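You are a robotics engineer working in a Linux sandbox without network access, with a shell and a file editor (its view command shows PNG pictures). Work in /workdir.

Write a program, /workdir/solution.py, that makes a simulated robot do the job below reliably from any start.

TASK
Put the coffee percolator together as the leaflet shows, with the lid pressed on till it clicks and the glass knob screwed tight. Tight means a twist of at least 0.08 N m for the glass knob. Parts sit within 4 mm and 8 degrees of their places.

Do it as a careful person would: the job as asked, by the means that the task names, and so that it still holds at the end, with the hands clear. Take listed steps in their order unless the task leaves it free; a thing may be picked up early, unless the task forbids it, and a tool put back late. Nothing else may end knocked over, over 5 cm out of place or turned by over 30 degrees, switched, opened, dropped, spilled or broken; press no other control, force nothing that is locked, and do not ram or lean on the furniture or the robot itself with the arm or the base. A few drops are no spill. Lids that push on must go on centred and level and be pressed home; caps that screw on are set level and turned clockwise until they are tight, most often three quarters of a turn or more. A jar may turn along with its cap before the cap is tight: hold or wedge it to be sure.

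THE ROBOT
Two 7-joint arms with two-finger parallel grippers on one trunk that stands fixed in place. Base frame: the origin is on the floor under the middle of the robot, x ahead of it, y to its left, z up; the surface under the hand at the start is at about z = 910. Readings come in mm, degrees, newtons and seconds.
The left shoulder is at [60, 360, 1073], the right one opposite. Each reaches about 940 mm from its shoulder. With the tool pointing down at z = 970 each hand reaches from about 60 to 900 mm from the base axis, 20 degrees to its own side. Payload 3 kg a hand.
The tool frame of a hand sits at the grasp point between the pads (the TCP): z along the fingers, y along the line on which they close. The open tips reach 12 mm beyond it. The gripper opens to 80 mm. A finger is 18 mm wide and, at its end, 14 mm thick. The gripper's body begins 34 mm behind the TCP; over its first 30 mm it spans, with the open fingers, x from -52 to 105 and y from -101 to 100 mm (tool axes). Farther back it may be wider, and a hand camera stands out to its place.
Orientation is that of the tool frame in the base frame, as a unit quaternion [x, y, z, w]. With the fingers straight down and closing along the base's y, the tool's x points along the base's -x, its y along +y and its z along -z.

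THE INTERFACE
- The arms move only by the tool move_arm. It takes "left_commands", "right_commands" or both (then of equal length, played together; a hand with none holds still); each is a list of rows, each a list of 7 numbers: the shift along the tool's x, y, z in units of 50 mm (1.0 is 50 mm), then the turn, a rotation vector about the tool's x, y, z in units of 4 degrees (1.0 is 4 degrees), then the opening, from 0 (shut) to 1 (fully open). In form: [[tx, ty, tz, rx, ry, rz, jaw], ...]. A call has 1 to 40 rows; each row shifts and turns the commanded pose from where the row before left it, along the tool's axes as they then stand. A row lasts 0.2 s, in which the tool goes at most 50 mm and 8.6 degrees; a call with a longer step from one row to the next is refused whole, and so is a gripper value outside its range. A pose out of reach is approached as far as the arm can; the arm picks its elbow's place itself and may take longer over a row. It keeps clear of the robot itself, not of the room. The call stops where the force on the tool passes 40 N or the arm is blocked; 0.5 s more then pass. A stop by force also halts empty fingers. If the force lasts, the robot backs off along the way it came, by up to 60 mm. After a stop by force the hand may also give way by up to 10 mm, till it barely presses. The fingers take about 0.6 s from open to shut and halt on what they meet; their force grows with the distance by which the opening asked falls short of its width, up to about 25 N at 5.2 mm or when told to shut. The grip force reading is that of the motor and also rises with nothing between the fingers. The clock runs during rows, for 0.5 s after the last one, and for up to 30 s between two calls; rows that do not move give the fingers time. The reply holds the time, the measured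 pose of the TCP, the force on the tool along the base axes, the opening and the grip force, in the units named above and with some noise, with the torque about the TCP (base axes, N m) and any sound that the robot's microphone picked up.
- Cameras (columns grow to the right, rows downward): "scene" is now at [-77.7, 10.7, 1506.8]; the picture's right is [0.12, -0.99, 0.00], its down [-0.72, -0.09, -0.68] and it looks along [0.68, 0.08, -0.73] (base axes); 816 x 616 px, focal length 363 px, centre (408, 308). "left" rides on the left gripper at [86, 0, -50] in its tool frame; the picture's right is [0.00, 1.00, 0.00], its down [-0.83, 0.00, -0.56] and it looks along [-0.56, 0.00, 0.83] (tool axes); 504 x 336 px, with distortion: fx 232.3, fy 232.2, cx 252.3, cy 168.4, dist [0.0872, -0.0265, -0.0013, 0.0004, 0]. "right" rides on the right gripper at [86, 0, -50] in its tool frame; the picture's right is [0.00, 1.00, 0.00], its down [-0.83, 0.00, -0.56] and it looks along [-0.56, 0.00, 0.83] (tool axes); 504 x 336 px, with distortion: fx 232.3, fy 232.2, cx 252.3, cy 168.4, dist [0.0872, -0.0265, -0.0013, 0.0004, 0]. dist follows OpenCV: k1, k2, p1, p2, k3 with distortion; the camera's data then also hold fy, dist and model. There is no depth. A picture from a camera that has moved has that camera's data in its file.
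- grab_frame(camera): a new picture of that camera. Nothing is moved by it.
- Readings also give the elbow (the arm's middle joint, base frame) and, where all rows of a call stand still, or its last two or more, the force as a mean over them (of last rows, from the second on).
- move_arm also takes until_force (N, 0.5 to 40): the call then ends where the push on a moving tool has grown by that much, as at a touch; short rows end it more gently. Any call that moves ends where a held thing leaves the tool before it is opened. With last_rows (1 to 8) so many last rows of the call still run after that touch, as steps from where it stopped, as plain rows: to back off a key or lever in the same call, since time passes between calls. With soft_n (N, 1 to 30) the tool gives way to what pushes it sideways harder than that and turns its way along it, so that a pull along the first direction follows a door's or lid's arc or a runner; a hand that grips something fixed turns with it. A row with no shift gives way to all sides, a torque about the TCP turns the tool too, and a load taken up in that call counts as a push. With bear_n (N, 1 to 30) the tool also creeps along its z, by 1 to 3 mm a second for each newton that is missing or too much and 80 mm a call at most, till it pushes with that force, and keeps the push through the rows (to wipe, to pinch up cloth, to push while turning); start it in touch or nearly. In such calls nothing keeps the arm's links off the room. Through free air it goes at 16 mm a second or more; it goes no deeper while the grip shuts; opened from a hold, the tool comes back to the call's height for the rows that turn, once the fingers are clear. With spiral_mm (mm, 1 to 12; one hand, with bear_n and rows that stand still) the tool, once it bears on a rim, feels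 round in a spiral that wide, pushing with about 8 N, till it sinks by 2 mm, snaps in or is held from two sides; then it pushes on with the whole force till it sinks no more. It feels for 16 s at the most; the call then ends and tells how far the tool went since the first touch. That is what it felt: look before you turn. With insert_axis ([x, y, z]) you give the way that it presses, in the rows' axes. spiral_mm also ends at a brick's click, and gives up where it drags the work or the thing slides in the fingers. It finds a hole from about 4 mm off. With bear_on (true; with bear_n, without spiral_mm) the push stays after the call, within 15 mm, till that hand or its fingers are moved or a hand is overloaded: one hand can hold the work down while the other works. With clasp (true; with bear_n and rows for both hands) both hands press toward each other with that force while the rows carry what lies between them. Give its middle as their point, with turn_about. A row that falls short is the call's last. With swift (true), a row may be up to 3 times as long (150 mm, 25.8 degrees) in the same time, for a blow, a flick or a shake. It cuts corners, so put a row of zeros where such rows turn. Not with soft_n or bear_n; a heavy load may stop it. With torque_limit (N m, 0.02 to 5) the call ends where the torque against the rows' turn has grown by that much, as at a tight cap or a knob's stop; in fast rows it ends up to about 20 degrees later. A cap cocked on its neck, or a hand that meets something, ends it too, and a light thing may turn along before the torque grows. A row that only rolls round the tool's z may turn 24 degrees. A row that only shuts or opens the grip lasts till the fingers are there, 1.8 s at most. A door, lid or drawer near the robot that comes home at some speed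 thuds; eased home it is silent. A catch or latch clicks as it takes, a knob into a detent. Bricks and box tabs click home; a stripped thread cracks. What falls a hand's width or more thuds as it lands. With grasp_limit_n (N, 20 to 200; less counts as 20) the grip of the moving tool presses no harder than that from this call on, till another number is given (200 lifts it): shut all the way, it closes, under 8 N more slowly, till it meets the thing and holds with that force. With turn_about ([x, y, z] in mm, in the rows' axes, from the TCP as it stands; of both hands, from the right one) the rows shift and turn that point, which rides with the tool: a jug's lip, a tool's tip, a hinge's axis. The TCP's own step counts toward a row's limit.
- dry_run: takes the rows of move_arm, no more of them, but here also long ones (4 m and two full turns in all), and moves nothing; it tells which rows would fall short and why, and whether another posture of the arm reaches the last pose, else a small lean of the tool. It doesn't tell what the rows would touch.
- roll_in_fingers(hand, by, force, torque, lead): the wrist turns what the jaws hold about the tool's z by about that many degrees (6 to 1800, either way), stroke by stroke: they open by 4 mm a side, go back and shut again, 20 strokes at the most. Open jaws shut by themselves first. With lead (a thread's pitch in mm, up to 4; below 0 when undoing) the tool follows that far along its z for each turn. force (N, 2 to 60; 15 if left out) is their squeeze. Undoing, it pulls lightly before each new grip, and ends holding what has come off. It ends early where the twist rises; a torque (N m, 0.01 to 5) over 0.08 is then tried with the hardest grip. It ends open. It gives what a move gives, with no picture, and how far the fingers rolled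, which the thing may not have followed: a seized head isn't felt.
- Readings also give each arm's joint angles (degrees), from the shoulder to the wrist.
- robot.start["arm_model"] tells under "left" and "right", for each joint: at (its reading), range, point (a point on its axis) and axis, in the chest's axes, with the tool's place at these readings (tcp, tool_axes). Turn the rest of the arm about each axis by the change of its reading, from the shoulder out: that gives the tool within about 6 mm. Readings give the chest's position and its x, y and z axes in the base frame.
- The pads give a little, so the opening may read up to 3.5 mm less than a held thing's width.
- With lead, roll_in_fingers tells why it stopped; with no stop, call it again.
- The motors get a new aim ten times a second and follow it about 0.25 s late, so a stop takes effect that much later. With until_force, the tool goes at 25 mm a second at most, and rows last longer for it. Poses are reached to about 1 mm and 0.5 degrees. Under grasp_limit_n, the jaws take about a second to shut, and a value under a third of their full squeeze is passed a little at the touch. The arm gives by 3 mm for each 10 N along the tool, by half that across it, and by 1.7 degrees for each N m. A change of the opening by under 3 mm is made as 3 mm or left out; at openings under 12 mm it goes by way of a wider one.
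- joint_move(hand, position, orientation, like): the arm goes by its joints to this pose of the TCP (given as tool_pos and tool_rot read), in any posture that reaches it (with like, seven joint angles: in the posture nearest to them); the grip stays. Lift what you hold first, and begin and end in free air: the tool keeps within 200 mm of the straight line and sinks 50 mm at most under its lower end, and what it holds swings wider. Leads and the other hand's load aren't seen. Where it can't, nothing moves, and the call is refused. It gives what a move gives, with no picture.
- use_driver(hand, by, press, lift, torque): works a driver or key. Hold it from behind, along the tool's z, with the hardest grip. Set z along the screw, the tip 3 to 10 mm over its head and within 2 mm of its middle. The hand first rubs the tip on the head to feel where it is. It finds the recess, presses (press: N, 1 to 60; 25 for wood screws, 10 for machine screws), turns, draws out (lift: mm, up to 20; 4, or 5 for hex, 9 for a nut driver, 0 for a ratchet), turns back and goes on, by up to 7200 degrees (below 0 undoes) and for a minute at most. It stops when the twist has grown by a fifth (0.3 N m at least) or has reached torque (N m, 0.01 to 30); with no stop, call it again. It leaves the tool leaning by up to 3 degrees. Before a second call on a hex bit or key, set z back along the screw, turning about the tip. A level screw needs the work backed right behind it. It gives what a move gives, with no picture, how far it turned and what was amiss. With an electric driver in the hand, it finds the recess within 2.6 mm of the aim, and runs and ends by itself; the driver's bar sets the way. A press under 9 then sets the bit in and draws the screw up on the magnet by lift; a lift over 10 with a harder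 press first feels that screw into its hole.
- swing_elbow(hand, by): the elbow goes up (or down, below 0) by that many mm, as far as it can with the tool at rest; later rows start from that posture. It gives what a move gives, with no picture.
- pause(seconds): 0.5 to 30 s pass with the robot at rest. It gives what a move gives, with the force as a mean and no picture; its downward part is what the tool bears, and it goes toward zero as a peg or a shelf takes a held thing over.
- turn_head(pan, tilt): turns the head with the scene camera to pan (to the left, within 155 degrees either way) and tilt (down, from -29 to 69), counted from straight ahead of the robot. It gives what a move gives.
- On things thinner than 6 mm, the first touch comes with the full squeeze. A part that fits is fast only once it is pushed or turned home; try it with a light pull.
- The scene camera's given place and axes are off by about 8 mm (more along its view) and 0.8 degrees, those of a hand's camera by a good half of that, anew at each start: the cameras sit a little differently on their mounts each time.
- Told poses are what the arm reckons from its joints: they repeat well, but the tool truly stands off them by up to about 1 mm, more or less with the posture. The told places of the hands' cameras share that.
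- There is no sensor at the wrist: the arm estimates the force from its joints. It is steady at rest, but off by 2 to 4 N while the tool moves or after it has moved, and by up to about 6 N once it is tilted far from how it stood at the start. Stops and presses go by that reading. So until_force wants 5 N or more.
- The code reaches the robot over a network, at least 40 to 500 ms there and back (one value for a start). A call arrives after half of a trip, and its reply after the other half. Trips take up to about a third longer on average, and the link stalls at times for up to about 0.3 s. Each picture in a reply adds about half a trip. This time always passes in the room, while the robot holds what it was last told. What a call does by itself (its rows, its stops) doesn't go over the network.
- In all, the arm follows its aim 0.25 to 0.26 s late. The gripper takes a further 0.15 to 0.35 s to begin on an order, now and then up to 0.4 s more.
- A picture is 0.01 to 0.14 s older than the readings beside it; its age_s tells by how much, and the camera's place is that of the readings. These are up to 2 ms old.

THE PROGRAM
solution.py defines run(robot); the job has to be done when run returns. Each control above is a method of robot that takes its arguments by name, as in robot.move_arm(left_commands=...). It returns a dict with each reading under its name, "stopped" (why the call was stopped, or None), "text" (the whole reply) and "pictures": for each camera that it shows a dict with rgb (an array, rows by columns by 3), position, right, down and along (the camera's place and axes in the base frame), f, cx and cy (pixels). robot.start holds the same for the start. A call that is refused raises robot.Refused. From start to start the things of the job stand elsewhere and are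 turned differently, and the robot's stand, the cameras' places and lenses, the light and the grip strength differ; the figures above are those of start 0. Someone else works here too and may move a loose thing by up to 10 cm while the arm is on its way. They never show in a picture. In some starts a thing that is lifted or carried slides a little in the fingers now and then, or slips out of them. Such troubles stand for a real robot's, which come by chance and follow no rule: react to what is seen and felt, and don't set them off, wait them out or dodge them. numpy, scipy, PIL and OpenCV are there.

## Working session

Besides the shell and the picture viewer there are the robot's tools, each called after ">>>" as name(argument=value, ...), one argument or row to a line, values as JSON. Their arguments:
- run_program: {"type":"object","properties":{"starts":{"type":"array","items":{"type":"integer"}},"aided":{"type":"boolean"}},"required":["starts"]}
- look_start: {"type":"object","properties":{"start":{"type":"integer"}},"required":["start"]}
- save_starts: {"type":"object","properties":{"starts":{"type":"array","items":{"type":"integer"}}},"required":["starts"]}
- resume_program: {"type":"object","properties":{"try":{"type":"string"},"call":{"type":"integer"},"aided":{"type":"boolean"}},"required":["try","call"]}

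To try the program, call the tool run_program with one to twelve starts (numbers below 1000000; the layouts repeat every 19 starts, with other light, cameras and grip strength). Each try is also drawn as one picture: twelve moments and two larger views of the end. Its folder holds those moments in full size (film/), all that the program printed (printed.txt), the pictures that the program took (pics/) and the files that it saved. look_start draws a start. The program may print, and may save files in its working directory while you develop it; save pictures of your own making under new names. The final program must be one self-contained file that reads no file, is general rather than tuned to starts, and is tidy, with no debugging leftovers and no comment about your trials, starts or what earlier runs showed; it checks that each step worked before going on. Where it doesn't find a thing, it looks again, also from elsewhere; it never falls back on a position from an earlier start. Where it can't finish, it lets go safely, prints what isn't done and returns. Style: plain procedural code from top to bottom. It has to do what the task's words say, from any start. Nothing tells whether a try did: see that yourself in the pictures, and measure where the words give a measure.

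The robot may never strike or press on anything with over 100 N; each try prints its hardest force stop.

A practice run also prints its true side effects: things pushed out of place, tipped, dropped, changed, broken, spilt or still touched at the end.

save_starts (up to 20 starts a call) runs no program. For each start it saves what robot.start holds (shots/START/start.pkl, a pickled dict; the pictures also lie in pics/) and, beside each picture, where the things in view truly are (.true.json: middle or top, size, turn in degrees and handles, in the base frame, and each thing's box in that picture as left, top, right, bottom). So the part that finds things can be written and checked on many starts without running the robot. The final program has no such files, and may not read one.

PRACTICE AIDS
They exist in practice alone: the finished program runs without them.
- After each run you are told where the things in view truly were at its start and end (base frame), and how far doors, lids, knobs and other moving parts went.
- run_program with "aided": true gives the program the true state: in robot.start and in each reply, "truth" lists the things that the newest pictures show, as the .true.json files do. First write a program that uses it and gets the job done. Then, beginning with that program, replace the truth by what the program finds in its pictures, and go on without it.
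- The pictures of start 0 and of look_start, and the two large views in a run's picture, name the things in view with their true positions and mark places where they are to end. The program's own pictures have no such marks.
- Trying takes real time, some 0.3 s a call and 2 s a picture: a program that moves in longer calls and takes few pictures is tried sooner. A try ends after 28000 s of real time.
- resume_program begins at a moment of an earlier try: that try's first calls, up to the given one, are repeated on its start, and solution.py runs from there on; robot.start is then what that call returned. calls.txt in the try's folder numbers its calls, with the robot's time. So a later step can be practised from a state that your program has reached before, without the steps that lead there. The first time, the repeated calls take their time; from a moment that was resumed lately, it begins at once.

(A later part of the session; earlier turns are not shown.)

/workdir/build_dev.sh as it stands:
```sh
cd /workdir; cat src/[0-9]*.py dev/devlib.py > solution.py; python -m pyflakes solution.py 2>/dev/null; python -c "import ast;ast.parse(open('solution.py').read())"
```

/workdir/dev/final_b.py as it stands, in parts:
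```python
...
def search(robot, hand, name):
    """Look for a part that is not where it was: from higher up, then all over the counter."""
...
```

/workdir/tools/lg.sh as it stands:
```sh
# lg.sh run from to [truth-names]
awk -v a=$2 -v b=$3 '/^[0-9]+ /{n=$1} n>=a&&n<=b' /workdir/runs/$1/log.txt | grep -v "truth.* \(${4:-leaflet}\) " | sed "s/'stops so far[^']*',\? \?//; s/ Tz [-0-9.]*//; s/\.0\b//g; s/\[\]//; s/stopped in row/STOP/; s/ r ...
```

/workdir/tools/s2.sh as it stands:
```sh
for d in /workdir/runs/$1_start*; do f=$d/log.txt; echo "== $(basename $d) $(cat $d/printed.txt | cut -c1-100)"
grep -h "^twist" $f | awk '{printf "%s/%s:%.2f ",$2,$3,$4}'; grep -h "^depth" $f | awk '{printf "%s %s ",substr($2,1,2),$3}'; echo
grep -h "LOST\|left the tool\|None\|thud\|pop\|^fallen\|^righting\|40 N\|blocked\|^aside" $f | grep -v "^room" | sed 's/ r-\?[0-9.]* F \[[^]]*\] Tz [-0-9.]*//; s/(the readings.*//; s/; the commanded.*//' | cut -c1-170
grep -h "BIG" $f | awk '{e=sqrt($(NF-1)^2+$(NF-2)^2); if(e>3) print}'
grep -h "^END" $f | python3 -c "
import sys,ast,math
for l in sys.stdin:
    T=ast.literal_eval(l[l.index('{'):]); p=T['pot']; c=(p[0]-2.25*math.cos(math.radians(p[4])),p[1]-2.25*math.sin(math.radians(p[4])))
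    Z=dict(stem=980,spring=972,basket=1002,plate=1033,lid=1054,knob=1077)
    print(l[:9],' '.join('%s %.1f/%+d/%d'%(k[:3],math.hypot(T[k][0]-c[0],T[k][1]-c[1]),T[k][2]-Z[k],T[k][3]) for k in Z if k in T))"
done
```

>>> run_program(
  starts=[200,201,202,203,204,205,206,207,208,209],
)

```text
start 200: the program ran to its end; ended at 458 s after 193 calls; force stops 0; side effects: none; picture: runs/048_start200/film.png
truly, at the start (base frame, mm): percolator pot middle [621.0, 132.0, 977.0], turned 177.0 degrees; pump stem middle [570.0, 409.0, 976.0], turned 12.0 degrees; basket spring middle [730.0, -49.0, 918.0], turned -74.0 degrees; coffee basket middle [640.0, 280.0, 933.0], turned 37.0 degrees; spreader plate middle [563.0, 13.0, 918.0], turned 89.0 degrees; percolator lid middle [601.0, -249.0, 925.0], turned -164.0 degrees; glass knob middle [640.0, 0.0, 925.0], turned 149.0 degrees; sunday lid of the morning pill organizer middle [795.0, 328.0, 936.0], turned to -0.0 degrees (shut 0.0, open 110.0); monday lid of the morning pill organizer middle [795.0, 292.0, 936.0], turned to -0.0 degrees (shut 0.0, open 110.0); tuesday lid of the morning pill organizer middle [795.0, 256.0, 936.0], turned to -0.0 degrees (shut 0.0, open 110.0); wednesday lid of the morning pill organizer middle [795.0, 220.0, 936.0], turned to -0.0 degrees (shut 0.0, open 110.0); thursday lid of the morning pill organizer middle [795.0, 184.0, 936.0], turned to -0.0 degrees (shut 0.0, open 110.0); morning pill organizer middle [800.0, 220.0, 922.0], turned -90.0 degrees; teaspoon middle [800.0, 501.0, 914.0], turned -80.0 degrees; friday lid of the morning pill organizer middle [795.0, 148.0, 936.0], turned to -0.0 degrees (shut 0.0, open 110.0); percolator leaflet middle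 [642.0, 700.0, 1043.0], turned -94.0 degrees
truly, at the end (base frame, mm): percolator pot middle [624.0, 130.0, 977.0], turned 117.0 degrees; spreader plate middle [625.0, 127.0, 1033.0], turned 149.0 degrees; percolator lid middle [625.0, 129.0, 1054.0], turned -105.0 degrees; glass knob middle [625.0, 129.0, 1077.0], turned 141.0 degrees
truly, parts that move: sunday lid of the morning pill organizer turns from 0 (shut) to 110 (open) degrees: -0 at the start, -0 to -0 on the way, -0 at the end; monday lid of the morning pill organizer turns from 0 (shut) to 110 (open) degrees: -0 at the start, -0 to -0 on the way, -0 at the end; tuesday lid of the morning pill organizer turns from 0 (shut) to 110 (open) degrees: -0 at the start, -0 to -0 on the way, -0 at the end; wednesday lid of the morning pill organizer turns from 0 (shut) to 110 (open) degrees: -0 at the start, -0 to -0 on the way, -0 at the end; thursday lid of the morning pill organizer turns from 0 (shut) to 110 (open) degrees: -0 at the start, -0 to -0 on the way, -0 at the end; friday lid of the morning pill organizer turns from 0 (shut) to 110 (open) degrees: -0 at the start, -0 to -0 on the way, -0 at the end; saturday lid of the morning pill organizer turns from 0 (shut) to 110 (open) degrees: -0 at the start, -0 to -0 on the way, -0 at the end; thermometer button slides from 0 (shut) to 4 (open) mm: -0 at the start, -0 to -0 on the way, -0 at the end

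start 201: the program ran to its end; ended at 284 s after 115 calls; force stops 0; side effects: none; picture: runs/048_start201/film.png
truly, at the start (base frame, mm): percolator pot middle [613.0, 135.0, 977.0], turned -178.0 degrees; pump stem middle [647.0, 434.0, 976.0], turned -65.0 degrees; basket spring middle [688.0, 236.0, 918.0], turned 11.0 degrees; coffee basket middle [590.0, 317.0, 933.0], turned 73.0 degrees; spreader plate middle [591.0, 11.0, 918.0], turned 90.0 degrees; percolator lid middle [635.0, -126.0, 925.0], turned -96.0 degrees; glass knob middle [539.0, -224.0, 925.0], turned 38.0 degrees; probe thermometer middle [790.0, -75.0, 920.0], turned -90.0 degrees; thermometer button middle [790.0, 14.0, 933.0], slid to -0.0 (shut 0.0, open 4.0); orange half middle [815.0, -250.0, 928.0], turned -90.0 degrees; wednesday lid of the morning pill organizer middle [795.0, 270.0, 936.0], turned to -0.0 degrees (shut 0.0, open 110.0); tuesday lid of the morning pill organizer middle [795.0, 306.0, 936.0], turned to -0.0 degrees (shut 0.0, open 110.0); thursday lid of the morning pill organizer middle [795.0, 234.0, 936.0], turned to -0.0 degrees (shut 0.0, open 110.0); monday lid of the morning pill organizer middle [795.0, 342.0, 936.0], turned to -0.0 degrees (shut 0.0, open 110.0); friday lid of the morning pill organizer middle [795.0, 198.0, 936.0], turned to -0.0 degrees (shut 0.0, open 110.0); sunday lid of the morning pill organizer middle [795.0, 378.0, 936.0], turned to -0.0 degrees (shut 0.0, open 110.0)
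truly, at the end (base frame, mm): percolator pot middle [613.0, 135.0, 977.0], turned -178.0 degrees; pump stem middle [592.0, 551.0, 928.0], turned 169.0 degrees; basket spring middle [688.0, 236.0, 918.0], turned 11.0 degrees; coffee basket middle [590.0, 317.0, 933.0], turned 73.0 degrees; spreader plate middle [591.0, 11.0, 918.0], turned 90.0 degrees; percolator lid middle [635.0, -126.0, 925.0], turned -96.0 degrees; glass knob middle [539.0, -224.0, 925.0], turned 38.0 degrees; salad plate middle [595.0, -610.0, 921.0], turned -90.0 degrees
truly, parts that move: thermometer button slides from 0 (shut) to 4 (open) mm: -0 at the start, -0 to -0 on the way, -0 at the end; wednesday lid of the morning pill organizer turns from 0 (shut) to 110 (open) degrees: -0 at the start, -0 to -0 on the way, -0 at the end; tuesday lid of the morning pill organizer turns from 0 (shut) to 110 (open) degrees: -0 at the start, -0 to -0 on the way, -0 at the end; thursday lid of the morning pill organizer turns from 0 (shut) to 110 (open) degrees: -0 at the start, -0 to -0 on the way, -0 at the end; monday lid of the morning pill organizer turns from 0 (shut) to 110 (open) degrees: -0 at the start, -0 to -0 on the way, -0 at the end; friday lid of the morning pill organizer turns from 0 (shut) to 110 (open) degrees: -0 at the start, -0 to -0 on the way, -0 at the end; sunday lid of the morning pill organizer turns from 0 (shut) to 110 (open) degrees: -0 at the start, -0 to -0 on the way, -0 at the end; saturday lid of the morning pill organizer turns from 0 (shut) to 110 (open) degrees: -0 at the start, -0 to -0 on the way, -0 at the end
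Not done: no hand gets at the stem - in the pot so far: nothing

start 202: the program ran to its end; ended at 490 s after 213 calls; force stops 0; side effects: none; picture: runs/048_start202/film.png
truly, at the start (base frame, mm): percolator pot middle [774.0, 118.0, 977.0], turned -90.0 degrees; pump stem middle [763.0, 329.0, 976.0], turned 45.0 degrees; basket spring middle [788.0, 251.0, 918.0], turned 54.0 degrees; coffee basket middle [689.0, 438.0, 933.0], turned -1.0 degrees; spreader plate middle [645.0, 169.0, 918.0], turned -120.0 degrees; percolator lid middle [783.0, -64.0, 925.0], turned -85.0 degrees; glass knob middle [702.0, -188.0, 925.0], turned 80.0 degrees; tuesday lid of the morning pill organizer middle [895.0, 306.0, 936.0], turned to -0.0 degrees (shut 0.0, open 110.0); monday lid of the morning pill organizer middle [895.0, 342.0, 936.0], turned to -0.0 degrees (shut 0.0, open 110.0); wednesday lid of the morning pill organizer middle [895.0, 270.0, 936.0], turned to -0.0 degrees (shut 0.0, open 110.0); sunday lid of the morning pill organizer middle [895.0, 378.0, 936.0], turned to -0.0 degrees (shut 0.0, open 110.0); thursday lid of the morning pill organizer middle [895.0, 234.0, 936.0], turned to -0.0 degrees (shut 0.0, open 110.0); friday lid of the morning pill organizer middle [895.0, 198.0, 936.0], turned to -0.0 degrees (shut 0.0, open 110.0); morning pill organizer middle [900.0, 270.0, 922.0], turned -90.0 degrees; saturday lid of the morning pill organizer middle [895.0, 162.0, 936.0], turned to -0.0 degrees (shut 0.0, open 110.0)
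truly, at the end (base frame, mm): percolator pot middle [662.0, -6.0, 977.0], turned -141.0 degrees; pump stem middle [663.0, -5.0, 980.0], turned -128.0 degrees; coffee basket middle [663.0, -5.0, 1002.0], turned 59.0 degrees; spreader plate middle [663.0, -5.0, 1033.0], turned 130.0 degrees; percolator lid middle [664.0, -5.0, 1055.0], turned -92.0 degrees; glass knob middle [664.0, -5.0, 1078.0], turned 110.0 degrees
truly, parts that move: tuesday lid of the morning pill organizer turns from 0 (shut) to 110 (open) degrees: -0 at the start, -0 to -0 on the way, -0 at the end; monday lid of the morning pill organizer turns from 0 (shut) to 110 (open) degrees: -0 at the start, -0 to -0 on the way, -0 at the end; wednesday lid of the morning pill organizer turns from 0 (shut) to 110 (open) degrees: -0 at the start, -0 to -0 on the way, -0 at the end; sunday lid of the morning pill organizer turns from 0 (shut) to 110 (open) degrees: -0 at the start, -0 to -0 on the way, -0 at the end; thursday lid of the morning pill organizer turns from 0 (shut) to 110 (open) degrees: -0 at the start, -0 to -0 on the way, -0 at the end; friday lid of the morning pill organizer turns from 0 (shut) to 110 (open) degrees: -0 at the start, -0 to -0 on the way, -0 at the end; saturday lid of the morning pill organizer turns from 0 (shut) to 110 (open) degrees: -0 at the start, -0 to -0 on the way, -0 at the end; thermometer button slides from 0 (shut) to 4 (open) mm: -0 at the start, -0 to -0 on the way, -0 at the end

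start 203: the program ran to its end; ended at 395 s after 185 calls; force stops 0; side effects: none; picture: runs/048_start203/film.png
truly, at the start (base frame, mm): percolator pot middle [637.0, 219.0, 977.0], turned -84.0 degrees; pump stem middle [661.0, 385.0, 976.0], turned 28.0 degrees; basket spring middle [531.0, 295.0, 918.0], turned -144.0 degrees; coffee basket middle [544.0, 430.0, 933.0], turned -124.0 degrees; spreader plate middle [573.0, 2.0, 918.0], turned 177.0 degrees; percolator lid middle [552.0, -124.0, 925.0], turned -43.0 degrees; glass knob middle [517.0, 81.0, 925.0], turned 20.0 degrees; thermometer button middle [740.0, 64.0, 933.0], slid to -0.0 (shut 0.0, open 4.0); probe thermometer middle [740.0, -25.0, 920.0], turned -90.0 degrees; orange half middle [765.0, -200.0, 928.0], turned -90.0 degrees; sunday lid of the morning pill organizer middle [745.0, 428.0, 936.0], turned to -0.0 degrees (shut 0.0, open 110.0); percolator leaflet middle [590.0, 765.0, 1043.0], turned -86.0 degrees; monday lid of the morning pill organizer middle [745.0, 392.0, 936.0], turned to -0.0 degrees (shut 0.0, open 110.0); saturday lid of the morning pill organizer middle [745.0, 212.0, 936.0], turned to -0.0 degrees (shut 0.0, open 110.0); tuesday lid of the morning pill organizer middle [745.0, 356.0, 936.0], turned to -0.0 degrees (shut 0.0, open 110.0); cream pitcher middle [906.0, -22.0, 960.0], turned -140.0 degrees
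truly, at the end (base frame, mm): percolator pot middle [640.0, 218.0, 977.0], turned -140.0 degrees; spreader plate middle [643.0, 220.0, 1033.0], turned 53.0 degrees; percolator lid middle [642.0, 220.0, 1054.0], turned -157.0 degrees; glass knob middle [642.0, 220.0, 1077.0], turned 148.0 degrees; salad plate middle [545.0, -560.0, 921.0], turned -90.0 degrees
truly, parts that move: thermometer button slides from 0 (shut) to 4 (open) mm: -0 at the start, -0 to -0 on the way, -0 at the end; sunday lid of the morning pill organizer turns from 0 (shut) to 110 (open) degrees: -0 at the start, -0 to -0 on the way, -0 at the end; monday lid of the morning pill organizer turns from 0 (shut) to 110 (open) degrees: -0 at the start, -0 to -0 on the way, -0 at the end; saturday lid of the morning pill organizer turns from 0 (shut) to 110 (open) degrees: -0 at the start, -0 to -0 on the way, -0 at the end; tuesday lid of the morning pill organizer turns from 0 (shut) to 110 (open) degrees: -0 at the start, -0 to -0 on the way, -0 at the end; friday lid of the morning pill organizer turns from 0 (shut) to 110 (open) degrees: -0 at the start, -0 to -0 on the way, -0 at the end; thursday lid of the morning pill organizer turns from 0 (shut) to 110 (open) degrees: -0 at the start, -0 to -0 on the way, -0 at the end; wednesday lid of the morning pill organizer turns from 0 (shut) to 110 (open) degrees: -0 at the start, -0 to -0 on the way, -0 at the end

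start 204: the program ran to its end; ended at 485 s after 224 calls; force stops 0; side effects: none; picture: runs/048_start204/film.png
truly, at the start (base frame, mm): percolator pot middle [792.0, -80.0, 977.0], turned -95.0 degrees; pump stem middle [677.0, 337.0, 976.0], turned -132.0 degrees; basket spring middle [700.0, 7.0, 918.0], turned 104.0 degrees; coffee basket middle [665.0, 195.0, 933.0], turned 42.0 degrees; spreader plate middle [668.0, -118.0, 918.0], turned -73.0 degrees; percolator lid middle [755.0, -303.0, 925.0], turned -13.0 degrees; glass knob middle [692.0, 105.0, 925.0], turned -175.0 degrees
truly, at the end (base frame, mm): percolator pot middle [661.0, -65.0, 977.0], turned -161.0 degrees; spreader plate middle [664.0, -64.0, 1033.0], turned -125.0 degrees; percolator lid middle [663.0, -64.0, 1054.0], turned 32.0 degrees; glass knob middle [663.0, -64.0, 1077.0], turned -2.0 degrees
truly, parts that move: wednesday lid of the morning pill organizer turns from 0 (shut) to 110 (open) degrees: -0 at the start, -0 to -0 on the way, -0 at the end; thursday lid of the morning pill organizer turns from 0 (shut) to 110 (open) degrees: -0 at the start, -0 to -0 on the way, -0 at the end; tuesday lid of the morning pill organizer turns from 0 (shut) to 110 (open) degrees: -0 at the start, -0 to -0 on the way, -0 at the end; friday lid of the morning pill organizer turns from 0 (shut) to 110 (open) degrees: -0 at the start, -0 to -0 on the way, -0 at the end; monday lid of the morning pill organizer turns from 0 (shut) to 110 (open) degrees: -0 at the start, -0 to -0 on the way, -0 at the end; saturday lid of the morning pill organizer turns from 0 (shut) to 110 (open) degrees: -0 at the start, -0 to -0 on the way, -0 at the end; sunday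 lid of the morning pill organizer turns from 0 (shut) to 110 (open) degrees: -0 at the start, -0 to -0 on the way, -0 at the end; mixer head turns from 0 (shut) to 50 (open) degrees: -0 at the start, -0 to -0 on the way, -0 at the end

start 205: the program ran to its end; ended at 535 s after 245 calls; force stops 0; side effects: none; picture: runs/048_start205/film.png
truly, at the start (base frame, mm): percolator pot middle [757.0, 144.0, 977.0], turned -92.0 degrees; pump stem middle [785.0, 308.0, 976.0], turned 115.0 degrees; basket spring middle [899.0, 77.0, 918.0], turned -118.0 degrees; coffee basket middle [803.0, 443.0, 933.0], turned -172.0 degrees; spreader plate middle [753.0, -46.0, 918.0], turned 150.0 degrees; percolator lid middle [724.0, -256.0, 925.0], turned 174.0 degrees; glass knob middle [632.0, 47.0, 925.0], turned 12.0 degrees
truly, at the end (base frame, mm): percolator pot middle [714.0, 303.0, 977.0], turned -161.0 degrees; spreader plate middle [716.0, 304.0, 1033.0], turned 113.0 degrees; percolator lid middle [716.0, 304.0, 1054.0], turned 79.0 degrees; glass knob middle [716.0, 304.0, 1077.0], turned -123.0 degrees
truly, parts that move: saturday lid of the morning pill organizer turns from 0 (shut) to 110 (open) degrees: -0 at the start, -0 to -0 on the way, -0 at the end; friday lid of the morning pill organizer turns from 0 (shut) to 110 (open) degrees: -0 at the start, -0 to -0 on the way, -0 at the end; thursday lid of the morning pill organizer turns from 0 (shut) to 110 (open) degrees: -0 at the start, -0 to -0 on the way, -0 at the end; wednesday lid of the morning pill organizer turns from 0 (shut) to 110 (open) degrees: -0 at the start, -0 to -0 on the way, -0 at the end; tuesday lid of the morning pill organizer turns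 from 0 (shut) to 110 (open) degrees: -0 at the start, -0 to -0 on the way, -0 at the end; thermometer button slides from 0 (shut) to 4 (open) mm: -0 at the start, -0 to -0 on the way, -0 at the end; sunday lid of the morning pill organizer turns from 0 (shut) to 110 (open) degrees: -0 at the start, -0 to -0 on the way, -0 at the end; monday lid of the morning pill organizer turns from 0 (shut) to 110 (open) degrees: -0 at the start, -0 to -0 on the way, -0 at the end

start 206: the program ran to its end; ended at 520 s after 236 calls; force stops 0; side effects: none; picture: runs/048_start206/film.png
truly, at the start (base frame, mm): percolator pot middle [715.0, -42.0, 977.0], turned -171.0 degrees; pump stem middle [676.0, 95.0, 976.0], turned 98.0 degrees; basket spring middle [834.0, 70.0, 918.0], turned -128.0 degrees; coffee basket middle [728.0, 224.0, 933.0], turned -169.0 degrees; spreader plate middle [708.0, -201.0, 918.0], turned 172.0 degrees; percolator lid middle [736.0, -381.0, 925.0], turned 86.0 degrees; glass knob middle [738.0, -286.0, 925.0], turned -95.0 degrees
truly, at the end (base frame, mm): percolator pot middle [711.0, -68.0, 977.0], turned 153.0 degrees; pump stem middle [713.0, -70.0, 980.0], turned 92.0 degrees; coffee basket middle [712.0, -69.0, 1002.0], turned 115.0 degrees; spreader plate middle [712.0, -69.0, 1033.0], turned -125.0 degrees; percolator lid middle [713.0, -69.0, 1055.0], turned 99.0 degrees; glass knob middle [713.0, -69.0, 1078.0], turned -33.0 degrees
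truly, parts that move: tuesday lid of the morning pill organizer turns from 0 (shut) to 110 (open) degrees: -0 at the start, -0 to -0 on the way, -0 at the end; monday lid of the morning pill organizer turns from 0 (shut) to 110 (open) degrees: -0 at the start, -0 to -0 on the way, -0 at the end; wednesday lid of the morning pill organizer turns from 0 (shut) to 110 (open) degrees: -0 at the start, -0 to -0 on the way, -0 at the end; sunday lid of the morning pill organizer turns from 0 (shut) to 110 (open) degrees: -0 at the start, -0 to -0 on the way, -0 at the end; thursday lid of the morning pill organizer turns from 0 (shut) to 110 (open) degrees: -0 at the start, -0 to -0 on the way, -0 at the end; friday lid of the morning pill organizer turns from 0 (shut) to 110 (open) degrees: -0 at the start, -0 to -0 on the way, -0 at the end; mixer whisk turns from 0 (shut) to 360 (open) degrees: -0 at the start, -0 to -0 on the way, -0 at the end; mixer head turns from 0 (shut) to 50 (open) degrees: -0 at the start, -0 to -0 on the way, -0 at the end

start 207: the program ran to its end; ended at 508 s after 192 calls; force stops 0; side effects: none; picture: runs/048_start207/film.png
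truly, at the start (base frame, mm): percolator pot middle [737.0, 111.0, 977.0], turned -87.0 degrees; pump stem middle [616.0, 130.0, 976.0], turned -21.0 degrees; basket spring middle [650.0, 2.0, 918.0], turned -123.0 degrees; coffee basket middle [693.0, 313.0, 933.0], turned -27.0 degrees; spreader plate middle [757.0, -98.0, 918.0], turned -100.0 degrees; percolator lid middle [708.0, -248.0, 925.0], turned 139.0 degrees; glass knob middle [582.0, -271.0, 925.0], turned -46.0 degrees; orange half middle [865.0, -300.0, 928.0], turned -90.0 degrees; orange half middle [880.0, -400.0, 928.0], turned -90.0 degrees
truly, at the end (base frame, mm): percolator pot middle [736.0, 109.0, 977.0], turned -149.0 degrees; spreader plate middle [739.0, 110.0, 1033.0], turned 168.0 degrees; percolator lid middle [738.0, 111.0, 1054.0], turned 104.0 degrees; glass knob middle [738.0, 111.0, 1077.0], turned -63.0 degrees
truly, parts that move: thursday lid of the morning pill organizer turns from 0 (shut) to 110 (open) degrees: -0 at the start, -0 to -0 on the way, -0 at the end; friday lid of the morning pill organizer turns from 0 (shut) to 110 (open) degrees: -0 at the start, -0 to -0 on the way, -0 at the end; wednesday lid of the morning pill organizer turns from 0 (shut) to 110 (open) degrees: -0 at the start, -0 to -0 on the way, -0 at the end; saturday lid of the morning pill organizer turns from 0 (shut) to 110 (open) degrees: -0 at the start, -0 to -0 on the way, -0 at the end; tuesday lid of the morning pill organizer turns from 0 (shut) to 110 (open) degrees: -0 at the start, -0 to -0 on the way, -0 at the end; monday lid of the morning pill organizer turns from 0 (shut) to 110 (open) degrees: -0 at the start, -0 to -0 on the way, -0 at the end; sunday lid of the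 morning pill organizer turns from 0 (shut) to 110 (open) degrees: -0 at the start, -0 to -0 on the way, -0 at the end; thermometer button slides from 0 (shut) to 4 (open) mm: -0 at the start, -0 to -0 on the way, -0 at the end

start 208: the program ran to its end; ended at 616 s after 253 calls; force stops 0; side effects: none; picture: runs/048_start208/film.png
truly, at the start (base frame, mm): percolator pot middle [620.0, 110.0, 977.0], turned -102.0 degrees; pump stem middle [483.0, 127.0, 976.0], turned -62.0 degrees; basket spring middle [510.0, 244.0, 918.0], turned -151.0 degrees; coffee basket middle [634.0, 310.0, 933.0], turned -149.0 degrees; spreader plate middle [515.0, -68.0, 918.0], turned -91.0 degrees; percolator lid middle [511.0, -183.0, 925.0], turned -167.0 degrees; glass knob middle [630.0, -326.0, 925.0], turned -73.0 degrees; monday lid of the morning pill organizer middle [745.0, 292.0, 936.0], turned to -0.0 degrees (shut 0.0, open 110.0); sunday lid of the morning pill organizer middle [745.0, 328.0, 936.0], turned to -0.0 degrees (shut 0.0, open 110.0); tuesday lid of the morning pill organizer middle [745.0, 256.0, 936.0], turned to -0.0 degrees (shut 0.0, open 110.0); wednesday lid of the morning pill organizer middle [745.0, 220.0, 936.0], turned to -0.0 degrees (shut 0.0, open 110.0); thursday lid of the morning pill organizer middle [745.0, 184.0, 936.0], turned to -0.0 degrees (shut 0.0, open 110.0); morning pill organizer middle [750.0, 220.0, 922.0], turned -90.0 degrees; friday lid of the morning pill organizer middle [745.0, 148.0, 936.0], turned to -0.0 degrees (shut 0.0, open 110.0); saturday lid of the morning pill organizer middle [745.0, 112.0, 936.0], turned to -0.0 degrees (shut 0.0, open 110.0); percolator leaflet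 middle [567.0, 625.0, 1043.0], turned -87.0 degrees
truly, at the end (base frame, mm): percolator pot middle [622.0, 110.0, 977.0], turned -165.0 degrees; spreader plate middle [625.0, 110.0, 1033.0], turned -12.0 degrees; percolator lid middle [624.0, 111.0, 1054.0], turned -122.0 degrees; glass knob middle [624.0, 111.0, 1077.0], turned -20.0 degrees; percolator leaflet middle [567.0, 625.0, 1043.0], turned -87.0 degrees; salad plate middle [545.0, -660.0, 921.0], turned -90.0 degrees
truly, parts that move: monday lid of the morning pill organizer turns from 0 (shut) to 110 (open) degrees: -0 at the start, -0 to -0 on the way, -0 at the end; sunday lid of the morning pill organizer turns from 0 (shut) to 110 (open) degrees: -0 at the start, -0 to -0 on the way, -0 at the end; tuesday lid of the morning pill organizer turns from 0 (shut) to 110 (open) degrees: -0 at the start, -0 to -0 on the way, -0 at the end; wednesday lid of the morning pill organizer turns from 0 (shut) to 110 (open) degrees: -0 at the start, -0 to -0 on the way, -0 at the end; thursday lid of the morning pill organizer turns from 0 (shut) to 110 (open) degrees: -0 at the start, -0 to -0 on the way, -0 at the end; friday lid of the morning pill organizer turns from 0 (shut) to 110 (open) degrees: -0 at the start, -0 to -0 on the way, -0 at the end; saturday lid of the morning pill organizer turns from 0 (shut) to 110 (open) degrees: -0 at the start, -0 to -0 on the way, -0 at the end; thermometer button slides from 0 (shut) to 4 (open) mm: -0 at the start, -0 to -0 on the way, -0 at the end

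start 209: the program ran to its end; ended at 446 s after 193 calls; force stops 0; side effects: none; picture: runs/048_start209/film.png
truly, at the start (base frame, mm): percolator pot middle [608.0, 112.0, 977.0], turned -87.0 degrees; pump stem middle [489.0, 153.0, 976.0], turned -97.0 degrees; basket spring middle [600.0, 417.0, 918.0], turned 87.0 degrees; coffee basket middle [558.0, 308.0, 933.0], turned 37.0 degrees; spreader plate middle [465.0, 25.0, 918.0], turned 37.0 degrees; percolator lid middle [631.0, -68.0, 925.0], turned -105.0 degrees; glass knob middle [526.0, -175.0, 925.0], turned -79.0 degrees; sunday lid of the morning pill organizer middle [745.0, 378.0, 936.0], turned to -0.0 degrees (shut 0.0, open 110.0); thermometer button middle [740.0, 14.0, 933.0], slid to -0.0 (shut 0.0, open 4.0); monday lid of the morning pill organizer middle [745.0, 342.0, 936.0], turned to -0.0 degrees (shut 0.0, open 110.0); probe thermometer middle [740.0, -75.0, 920.0], turned -90.0 degrees; tuesday lid of the morning pill organizer middle [745.0, 306.0, 936.0], turned to -0.0 degrees (shut 0.0, open 110.0); wednesday lid of the morning pill organizer middle [745.0, 270.0, 936.0], turned to -0.0 degrees (shut 0.0, open 110.0); thursday lid of the morning pill organizer middle [745.0, 234.0, 936.0], turned to -0.0 degrees (shut 0.0, open 110.0); morning pill organizer middle [750.0, 270.0, 922.0], turned -90.0 degrees; percolator leaflet middle [580.0, 684.0, 1043.0], turned -87.0 degrees
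truly, at the end (base frame, mm): percolator pot middle [606.0, 111.0, 977.0], turned -134.0 degrees; spreader plate middle [608.0, 111.0, 1033.0], turned -86.0 degrees; percolator lid middle [607.0, 113.0, 1054.0], turned -64.0 degrees; glass knob middle [607.0, 113.0, 1077.0], turned -17.0 degrees; percolator leaflet middle [580.0, 684.0, 1043.0], turned -87.0 degrees; salad plate middle [545.0, -610.0, 921.0], turned -90.0 degrees
truly, parts that move: sunday lid of the morning pill organizer turns from 0 (shut) to 110 (open) degrees: -0 at the start, -0 to -0 on the way, -0 at the end; thermometer button slides from 0 (shut) to 4 (open) mm: -0 at the start, -0 to -0 on the way, -0 at the end; monday lid of the morning pill organizer turns from 0 (shut) to 110 (open) degrees: -0 at the start, -0 to -0 on the way, -0 at the end; tuesday lid of the morning pill organizer turns from 0 (shut) to 110 (open) degrees: -0 at the start, -0 to -0 on the way, -0 at the end; wednesday lid of the morning pill organizer turns from 0 (shut) to 110 (open) degrees: -0 at the start, -0 to -0 on the way, -0 at the end; thursday lid of the morning pill organizer turns from 0 (shut) to 110 (open) degrees: -0 at the start, -0 to -0 on the way, -0 at the end; saturday lid of the morning pill organizer turns from 0 (shut) to 110 (open) degrees: -0 at the start, -0 to -0 on the way, -0 at the end; friday lid of the morning pill organizer turns from 0 (shut) to 110 (open) degrees: -0 at the start, -0 to -0 on the way, -0 at the end
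```

View /workdir/runs/048_start201/film.png

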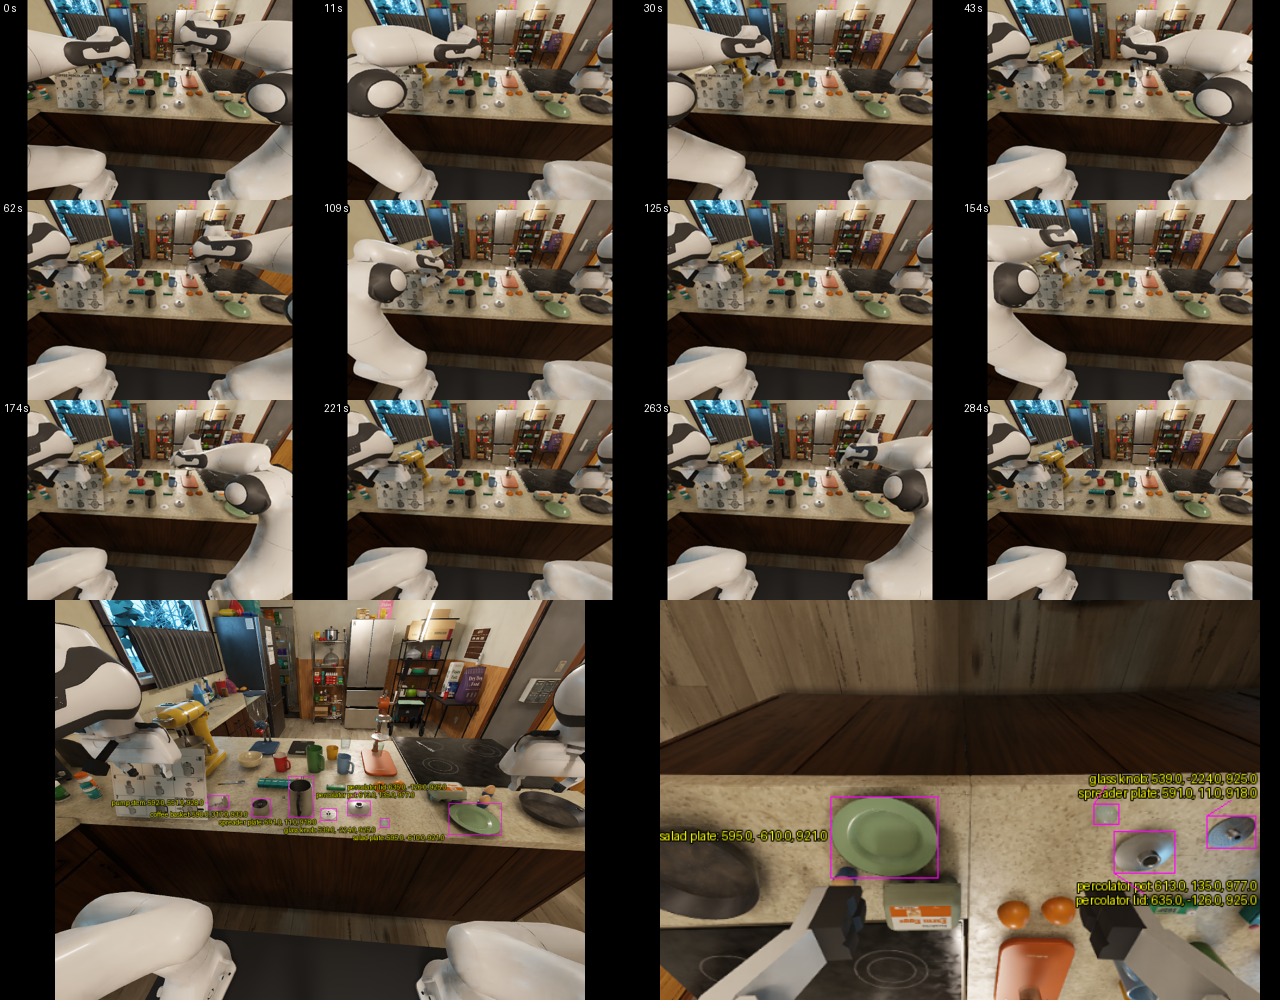

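```bash
cd /workdir; sed -n 34,62p runs/048_start201/calls.txt | tr '\n' ';'; ls runs/048_start201/pics | grep png | tr '\n' ' '
```

```text
34 69.8 s move_arm;35 71.1 s joint_move;36 103.0 s move_arm;37 106.9 s move_arm;38 107.1 s grab_frame;39 109.2 s move_arm;40 109.4 s grab_frame;41 110.7 s move_arm;42 113.0 s move_arm;43 114.7 s move_arm;44 116.2 s move_arm;45 117.9 s move_arm;46 119.8 s move_arm;47 121.5 s move_arm;48 124.6 s move_arm;49 126.3 s move_arm;50 130.9 s move_arm;51 131.2 s grab_frame;52 134.5 s move_arm;53 134.7 s grab_frame;54 138.3 s move_arm;55 138.5 s grab_frame;56 141.0 s move_arm;57 141.2 s grab_frame;58 143.2 s move_arm;59 143.4 s grab_frame;60 150.1 s move_arm;61 150.2 s grab_frame;62 154.2 s move_arm;000_left.png 000_right.png 000_scene.png 007_left.png 009_left.png 012_left.png 014_left.png 016_left.png 020_left.png 022_left.png 028_right.png 030_right.png 033_right.png 035_right.png 037_right.png 040_right.png 042_right.png 049_left.png 052_left.png 065_left.png 068_left.png 070_left.png 072_left.png 075_left.png 077_left.png 080_left.png 086_right.png 088_right.png 090_right.png 093_right.png 095_right.png 097_right.png 100_right.png 106_left.png 108_left.png 110_left.png 113_left.png 115_left.png 117_left.png 120_left.png 124_right.png 126_right.png 129_right.png 131_right.png 133_right.png 135_right.png 138_right.png 
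```

```bash
cd /workdir; python - <<'E'
from PIL import Image
fs=['052_left','068_left','070_left','080_left']
im=Image.new('RGB',(1512,1008))
for k,f in enumerate(fs): im.paste(Image.open(f'runs/048_start201/pics/{f}.png').resize((756,504)),(k%2*756,k//2*504))
im.save('view/a.png')
E
```

```text
(no output)
```

View /workdir/view/a.png

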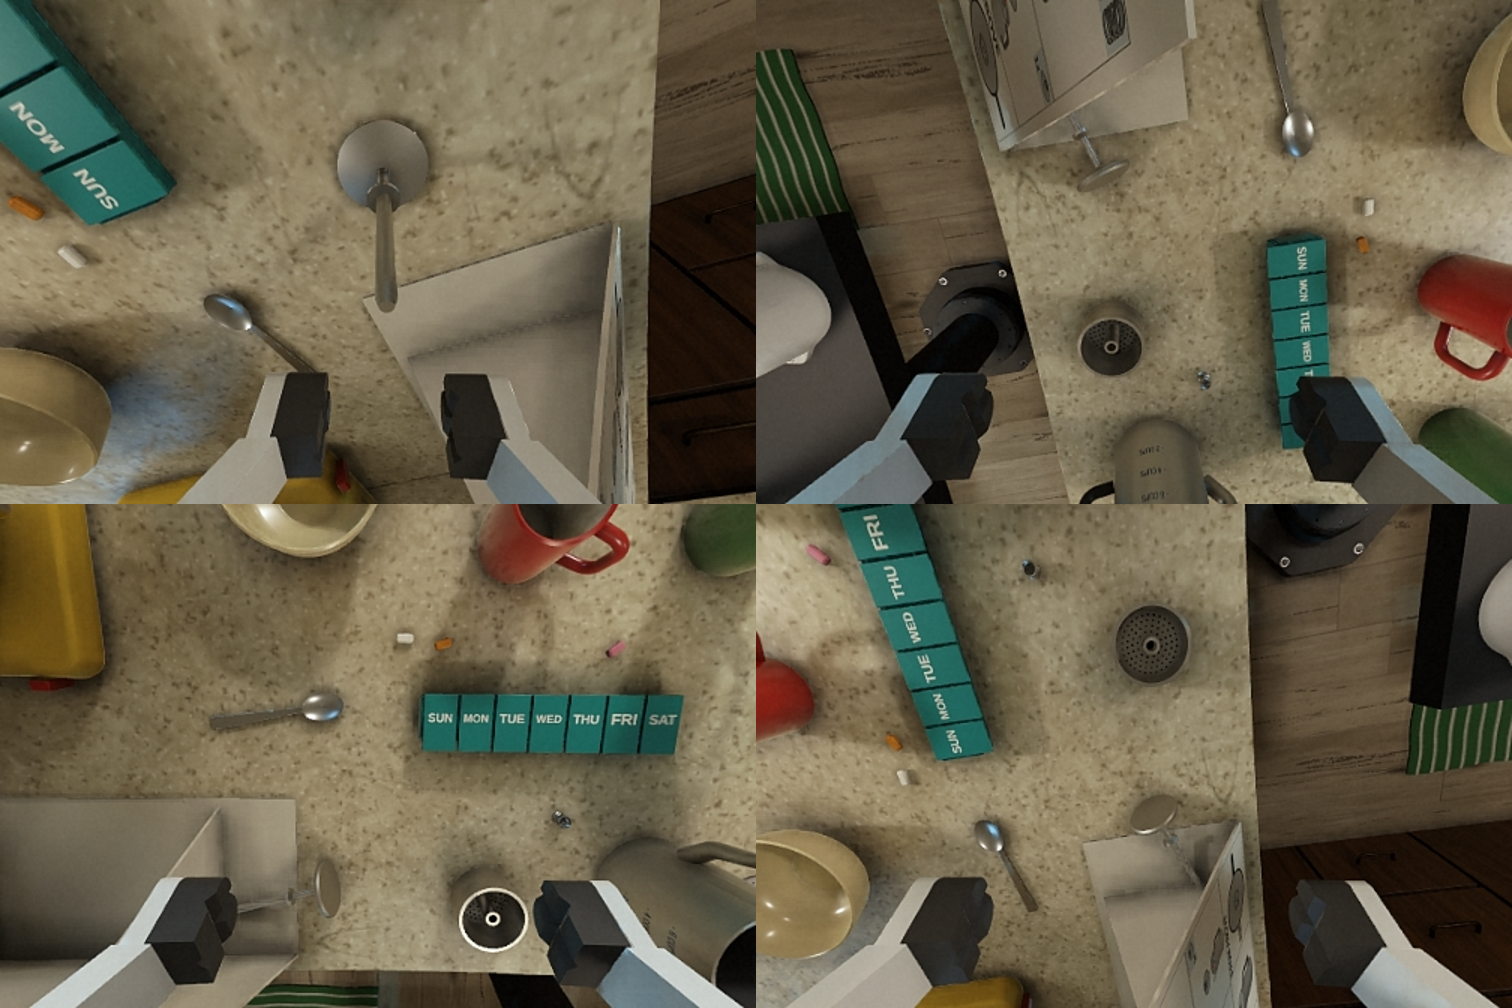

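```bash
cd /workdir; sh build_dev.sh; for f in $(grep -l "^DROP\|left the tool" runs/0*/log.txt); do python3 - $f <<'E'
import sys,re
f=sys.argv[1]; L=open(f).read().split('\n'); out=[]; held=None
for i,l in enumerate(L):
    if l.startswith('grasp '): held=l.split()[1]
    if l.startswith('DROP') or ('left the tool' in l and not any(x.startswith('DROP') for x in L[max(0,i-2):i])):
        nm=l.split()[1] if l.startswith('DROP') else held
        m=[x for x in L[i:i+2] if ' move ' in x]
        t=[x for x in L[i:] if x.startswith('   truth') and ' %s ['%nm in x]
        z=re.search(r'\[([^\]]*)\]',m[0]).group(1) if m else ''
        out.append('%s%s at[%s] -> %s'%('D ' if l.startswith('DROP') else 'S ',nm,z,re.search(r'\[[^\]]*\]',t[0]).group(0).replace('.0','') if t else None))
for o in out: print(f.split('/')[1],o)
E
done
```

```text
014_start14 S stem at[674.3, 326.0, 1099.4] -> [678, 335, 976, 0, -130]
026_start103 S stem at[658.1, 219.2, 1223.2] -> [761, 174, 926, 101, 64]
027_start107 S basket at[688.3, 438.2, 976.5] -> [601, -9, 1116, 0, 110]
027_start108 S stem at[647.4, 346.4, 1231.1] -> [761, 396, 951, 79, -42]
027_start109 S stem at[669.3, 307.7, 1100.7] -> [750, 420, 928, 100, 16]
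037_start111 S basket at[702.5, 170.4, 1134.0] -> [630, 314, 946, 90, -35]
037_start121 S lid at[689.0, -162.2, 968.8] -> [694, -157, 925, 0, 111]
038_start114 S None at[557.5, 306.4, 1105.5] -> None
039_start121 S None at[564.7, 461.0, 1026.0] -> None
043_start119 S spring at[596.9, -327.5, 966.5] -> [533, -345, 917, 90, -157]
043_start119 S basket at[529.8, 340.9, 1121.1] -> [503, 329, 933, 0, -170]
044_start114 S spring at[674.7, 379.3, 966.2] -> [715, 377, 917, 90, -101]
044_start115 S stem at[722.0, 224.7, 1162.2] -> [813, 245, 950, 81, -68]
044_start115 S stem at[698.9, 230.9, 1229.3] -> [706, 88, 926, 101, 5]
044_start115 S basket at[537.5, 213.8, 1113.5] -> [505, 214, 933, 0, -143]
045_start141 S stem at[658.3, 221.0, 1055.1] -> [659, 221, 976, 0, 75]
045_start141 S lid at[766.2, -266.0, 1123.7] -> [753, -275, 925, 0, 64]
047_start142 S plate at[622.8, 26.2, 1134.5] -> [623, 12, 918, 0, -162]
```

>>> run_program(
  starts=[201],
  aided=true,
)

```text
start 201: the program ran to its end; ended at 489 s after 230 calls; force stops 0; side effects: none; picture: runs/049_start201/film.png
truly, at the start (base frame, mm): percolator pot middle [613.0, 135.0, 977.0], turned -178.0 degrees; pump stem middle [647.0, 434.0, 976.0], turned -65.0 degrees; basket spring middle [688.0, 236.0, 918.0], turned 11.0 degrees; coffee basket middle [590.0, 317.0, 933.0], turned 73.0 degrees; spreader plate middle [591.0, 11.0, 918.0], turned 90.0 degrees; percolator lid middle [635.0, -126.0, 925.0], turned -96.0 degrees; glass knob middle [539.0, -224.0, 925.0], turned 38.0 degrees; probe thermometer middle [790.0, -75.0, 920.0], turned -90.0 degrees; thermometer button middle [790.0, 14.0, 933.0], slid to -0.0 (shut 0.0, open 4.0); orange half middle [815.0, -250.0,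 928.0], turned -90.0 degrees; wednesday lid of the morning pill organizer middle [795.0, 270.0, 936.0], turned to -0.0 degrees (shut 0.0, open 110.0); tuesday lid of the morning pill organizer middle [795.0, 306.0, 936.0], turned to -0.0 degrees (shut 0.0, open 110.0); thursday lid of the morning pill organizer middle [795.0, 234.0, 936.0], turned to -0.0 degrees (shut 0.0, open 110.0); monday lid of the morning pill organizer middle [795.0, 342.0, 936.0], turned to -0.0 degrees (shut 0.0, open 110.0); friday lid of the morning pill organizer middle [795.0, 198.0, 936.0], turned to -0.0 degrees (shut 0.0, open 110.0); sunday lid of the morning pill organizer middle [795.0, 378.0, 936.0], turned to -0.0 degrees (shut 0.0, open 110.0)
truly, at the end (base frame, mm): percolator pot middle [615.0, 133.0, 977.0], turned 125.0 degrees; spreader plate middle [617.0, 132.0, 1033.0], turned 145.0 degrees; percolator lid middle [616.0, 132.0, 1054.0], turned 142.0 degrees; glass knob middle [616.0, 132.0, 1077.0], turned -82.0 degrees; salad plate middle [595.0, -610.0, 921.0], turned -90.0 degrees
truly, parts that move: thermometer button slides from 0 (shut) to 4 (open) mm: -0 at the start, -0 to -0 on the way, -0 at the end; wednesday lid of the morning pill organizer turns from 0 (shut) to 110 (open) degrees: -0 at the start, -0 to -0 on the way, -0 at the end; tuesday lid of the morning pill organizer turns from 0 (shut) to 110 (open) degrees: -0 at the start, -0 to -0 on the way, -0 at the end; thursday lid of the morning pill organizer turns from 0 (shut) to 110 (open) degrees: -0 at the start, -0 to -0 on the way, -0 at the end; monday lid of the morning pill organizer turns from 0 (shut) to 110 (open) degrees: -0 at the start, -0 to -0 on the way, -0 at the end; friday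 lid of the morning pill organizer turns from 0 (shut) to 110 (open) degrees: -0 at the start, -0 to -0 on the way, -0 at the end; sunday lid of the morning pill organizer turns from 0 (shut) to 110 (open) degrees: -0 at the start, -0 to -0 on the way, -0 at the end; saturday lid of the morning pill organizer turns from 0 (shut) to 110 (open) degrees: -0 at the start, -0 to -0 on the way, -0 at the end
```

```bash
cd /workdir; sh tools/s2.sh 049; W=200 sh tools/lg.sh 049_start201 36 56 "leaflet\|pot\|plate\|lid\|knob\|spring\|basket" | sed 's/(the readings.*//' | head -50
```

```text
== 049_start201 
132/16:-0.05 132/16:-0.04 132/22:0.28 36/28:0.39 st 0.1 sp -0.1 ba 0.5 pl -0.2 li 0.5 kn 0.9 
spot spring 0.15 None 
END True  ste 0.1/+0/0 spr 2.3/+0/0 bas 1.1/+0/0 pla 1.1/+0/0 lid 0.1/+0/0 kno 0.1/+0/0
36 l [339.9, 469.5, 1259.2] y0 t-0 F [0.5, -1.9, 0.9] w 30 t 97.3 J3,-47,-14  
37 l [647.9, 432.7, 1179.3] y67 t-0.1 F [0.1, 0.1, -0.8] w 30 t 101.2 J-1,5,-5  
38 shot 038_l come_over stem 
spot stem 0.42 [647.9 433.  909.9] err 0.9 -1
39 l [648, 432.8, 1084.7] y67 t-0.1 F [0, -1.7, -0.5] w 30 t 103.5 J-1,7,-5  
40 shot 040_l come_over stem 
spot stem 0.44 [647.4 433.5 909.9] err 0.4 -0.5
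41 l [646.7, 434.3, 1060] y67 t-0.1 F [-0.5, -2.3, 0.8] w 30 t 105 J-1,8,-5  
42 l [647, 433.7, 1030.2] y67 t-0.1 F [-0.9, 0.4, 1.6] w 30 t 107.2 J-1,9,-5 {'until_force': 8} 
43 l [647.1, 433.9, 1029.2] y67 t-0.1 F [-1, 0.2, 2.5] w 7.9 t 109 J-1,9,-5  
44 l [647, 433.7, 1055.3] y67 t-0.1 F [-0.9, -0.5, -0.4] w 7.9 t 110.4 J-1,8,-5  
45 l [582.4, 154, 1229.2] y-152 t0.3 F [-0.6, 0.3, 1] w 7.9 t 119.1 J11,0,9  
46 l [576.4, 129.1, 1229.7] y-172 t0.2 F [-0.3, -0.1, -0.8] w 7.9 t 120.8 J13,1,11  
47 shot 047_l put_in stem 
   truth 047_l stem [577, 130, 1176, 0, 56] [1110, 1243]
spot pot 0.41 [615.1 135.1 909.9] err -0.1 0
48 l [615.3, 135.5, 1173] y-172 t0.2 F [0.2, -1.4, 0] w 7.9 t 123.2 J12,6,10  
49 shot 049_l put_in stem 
   truth 049_l stem [616, 136, 1120, 0, 56] [1054, 1186]
50 l [615.3, 135.2, 1074.8] y-172 t0.2 F [0.4, -1.4, 1.8] w 7.9 t 132.2 J12,8,10 {'until_force': 6} 
51 l [615.3, 134.7, 1033.3] y-172 t0.1 F [-0.9, -0.9, 4.5] w 7.9 t 136.7 J12,11,10 {'until_force': 6} 
depth stem 0.1 [ 0.2 -0.4]
52 shot 052_l put_in stem 
   truth 052_l stem [616, 135, 980, 0, 57] [914, 1046]
53 l [615.4, 134.7, 1033.3] y-172 t0.1 F [0, -1.1, 0.6] w 30 t 139.2 J12,11,10  
54 l [615.1, 134.8, 1075.9] y-172 t0.1 F [-1.6, -1, -0.2] w 30 t 140.7 J11,8,10  
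55 l [589.2, 131.7, 1143.2] y-172 t-0 F [0.8, -1, 0.6] w 30 t 142.4 J12,2,11  
56 shot 056_l look_at_seat stem 
   truth 056_l stem [615, 135, 980, 0, 57] [914, 1046]
spot pot 0.8 [615.8 134.9 909.9] err 0.5 -0.2
tip 0.56 [-0.1  0.1  0. ] err 0.6 0
room 44 -76 None
grasp spring 16 left [688.  235.  923.9 -86.3   0. ] True
```

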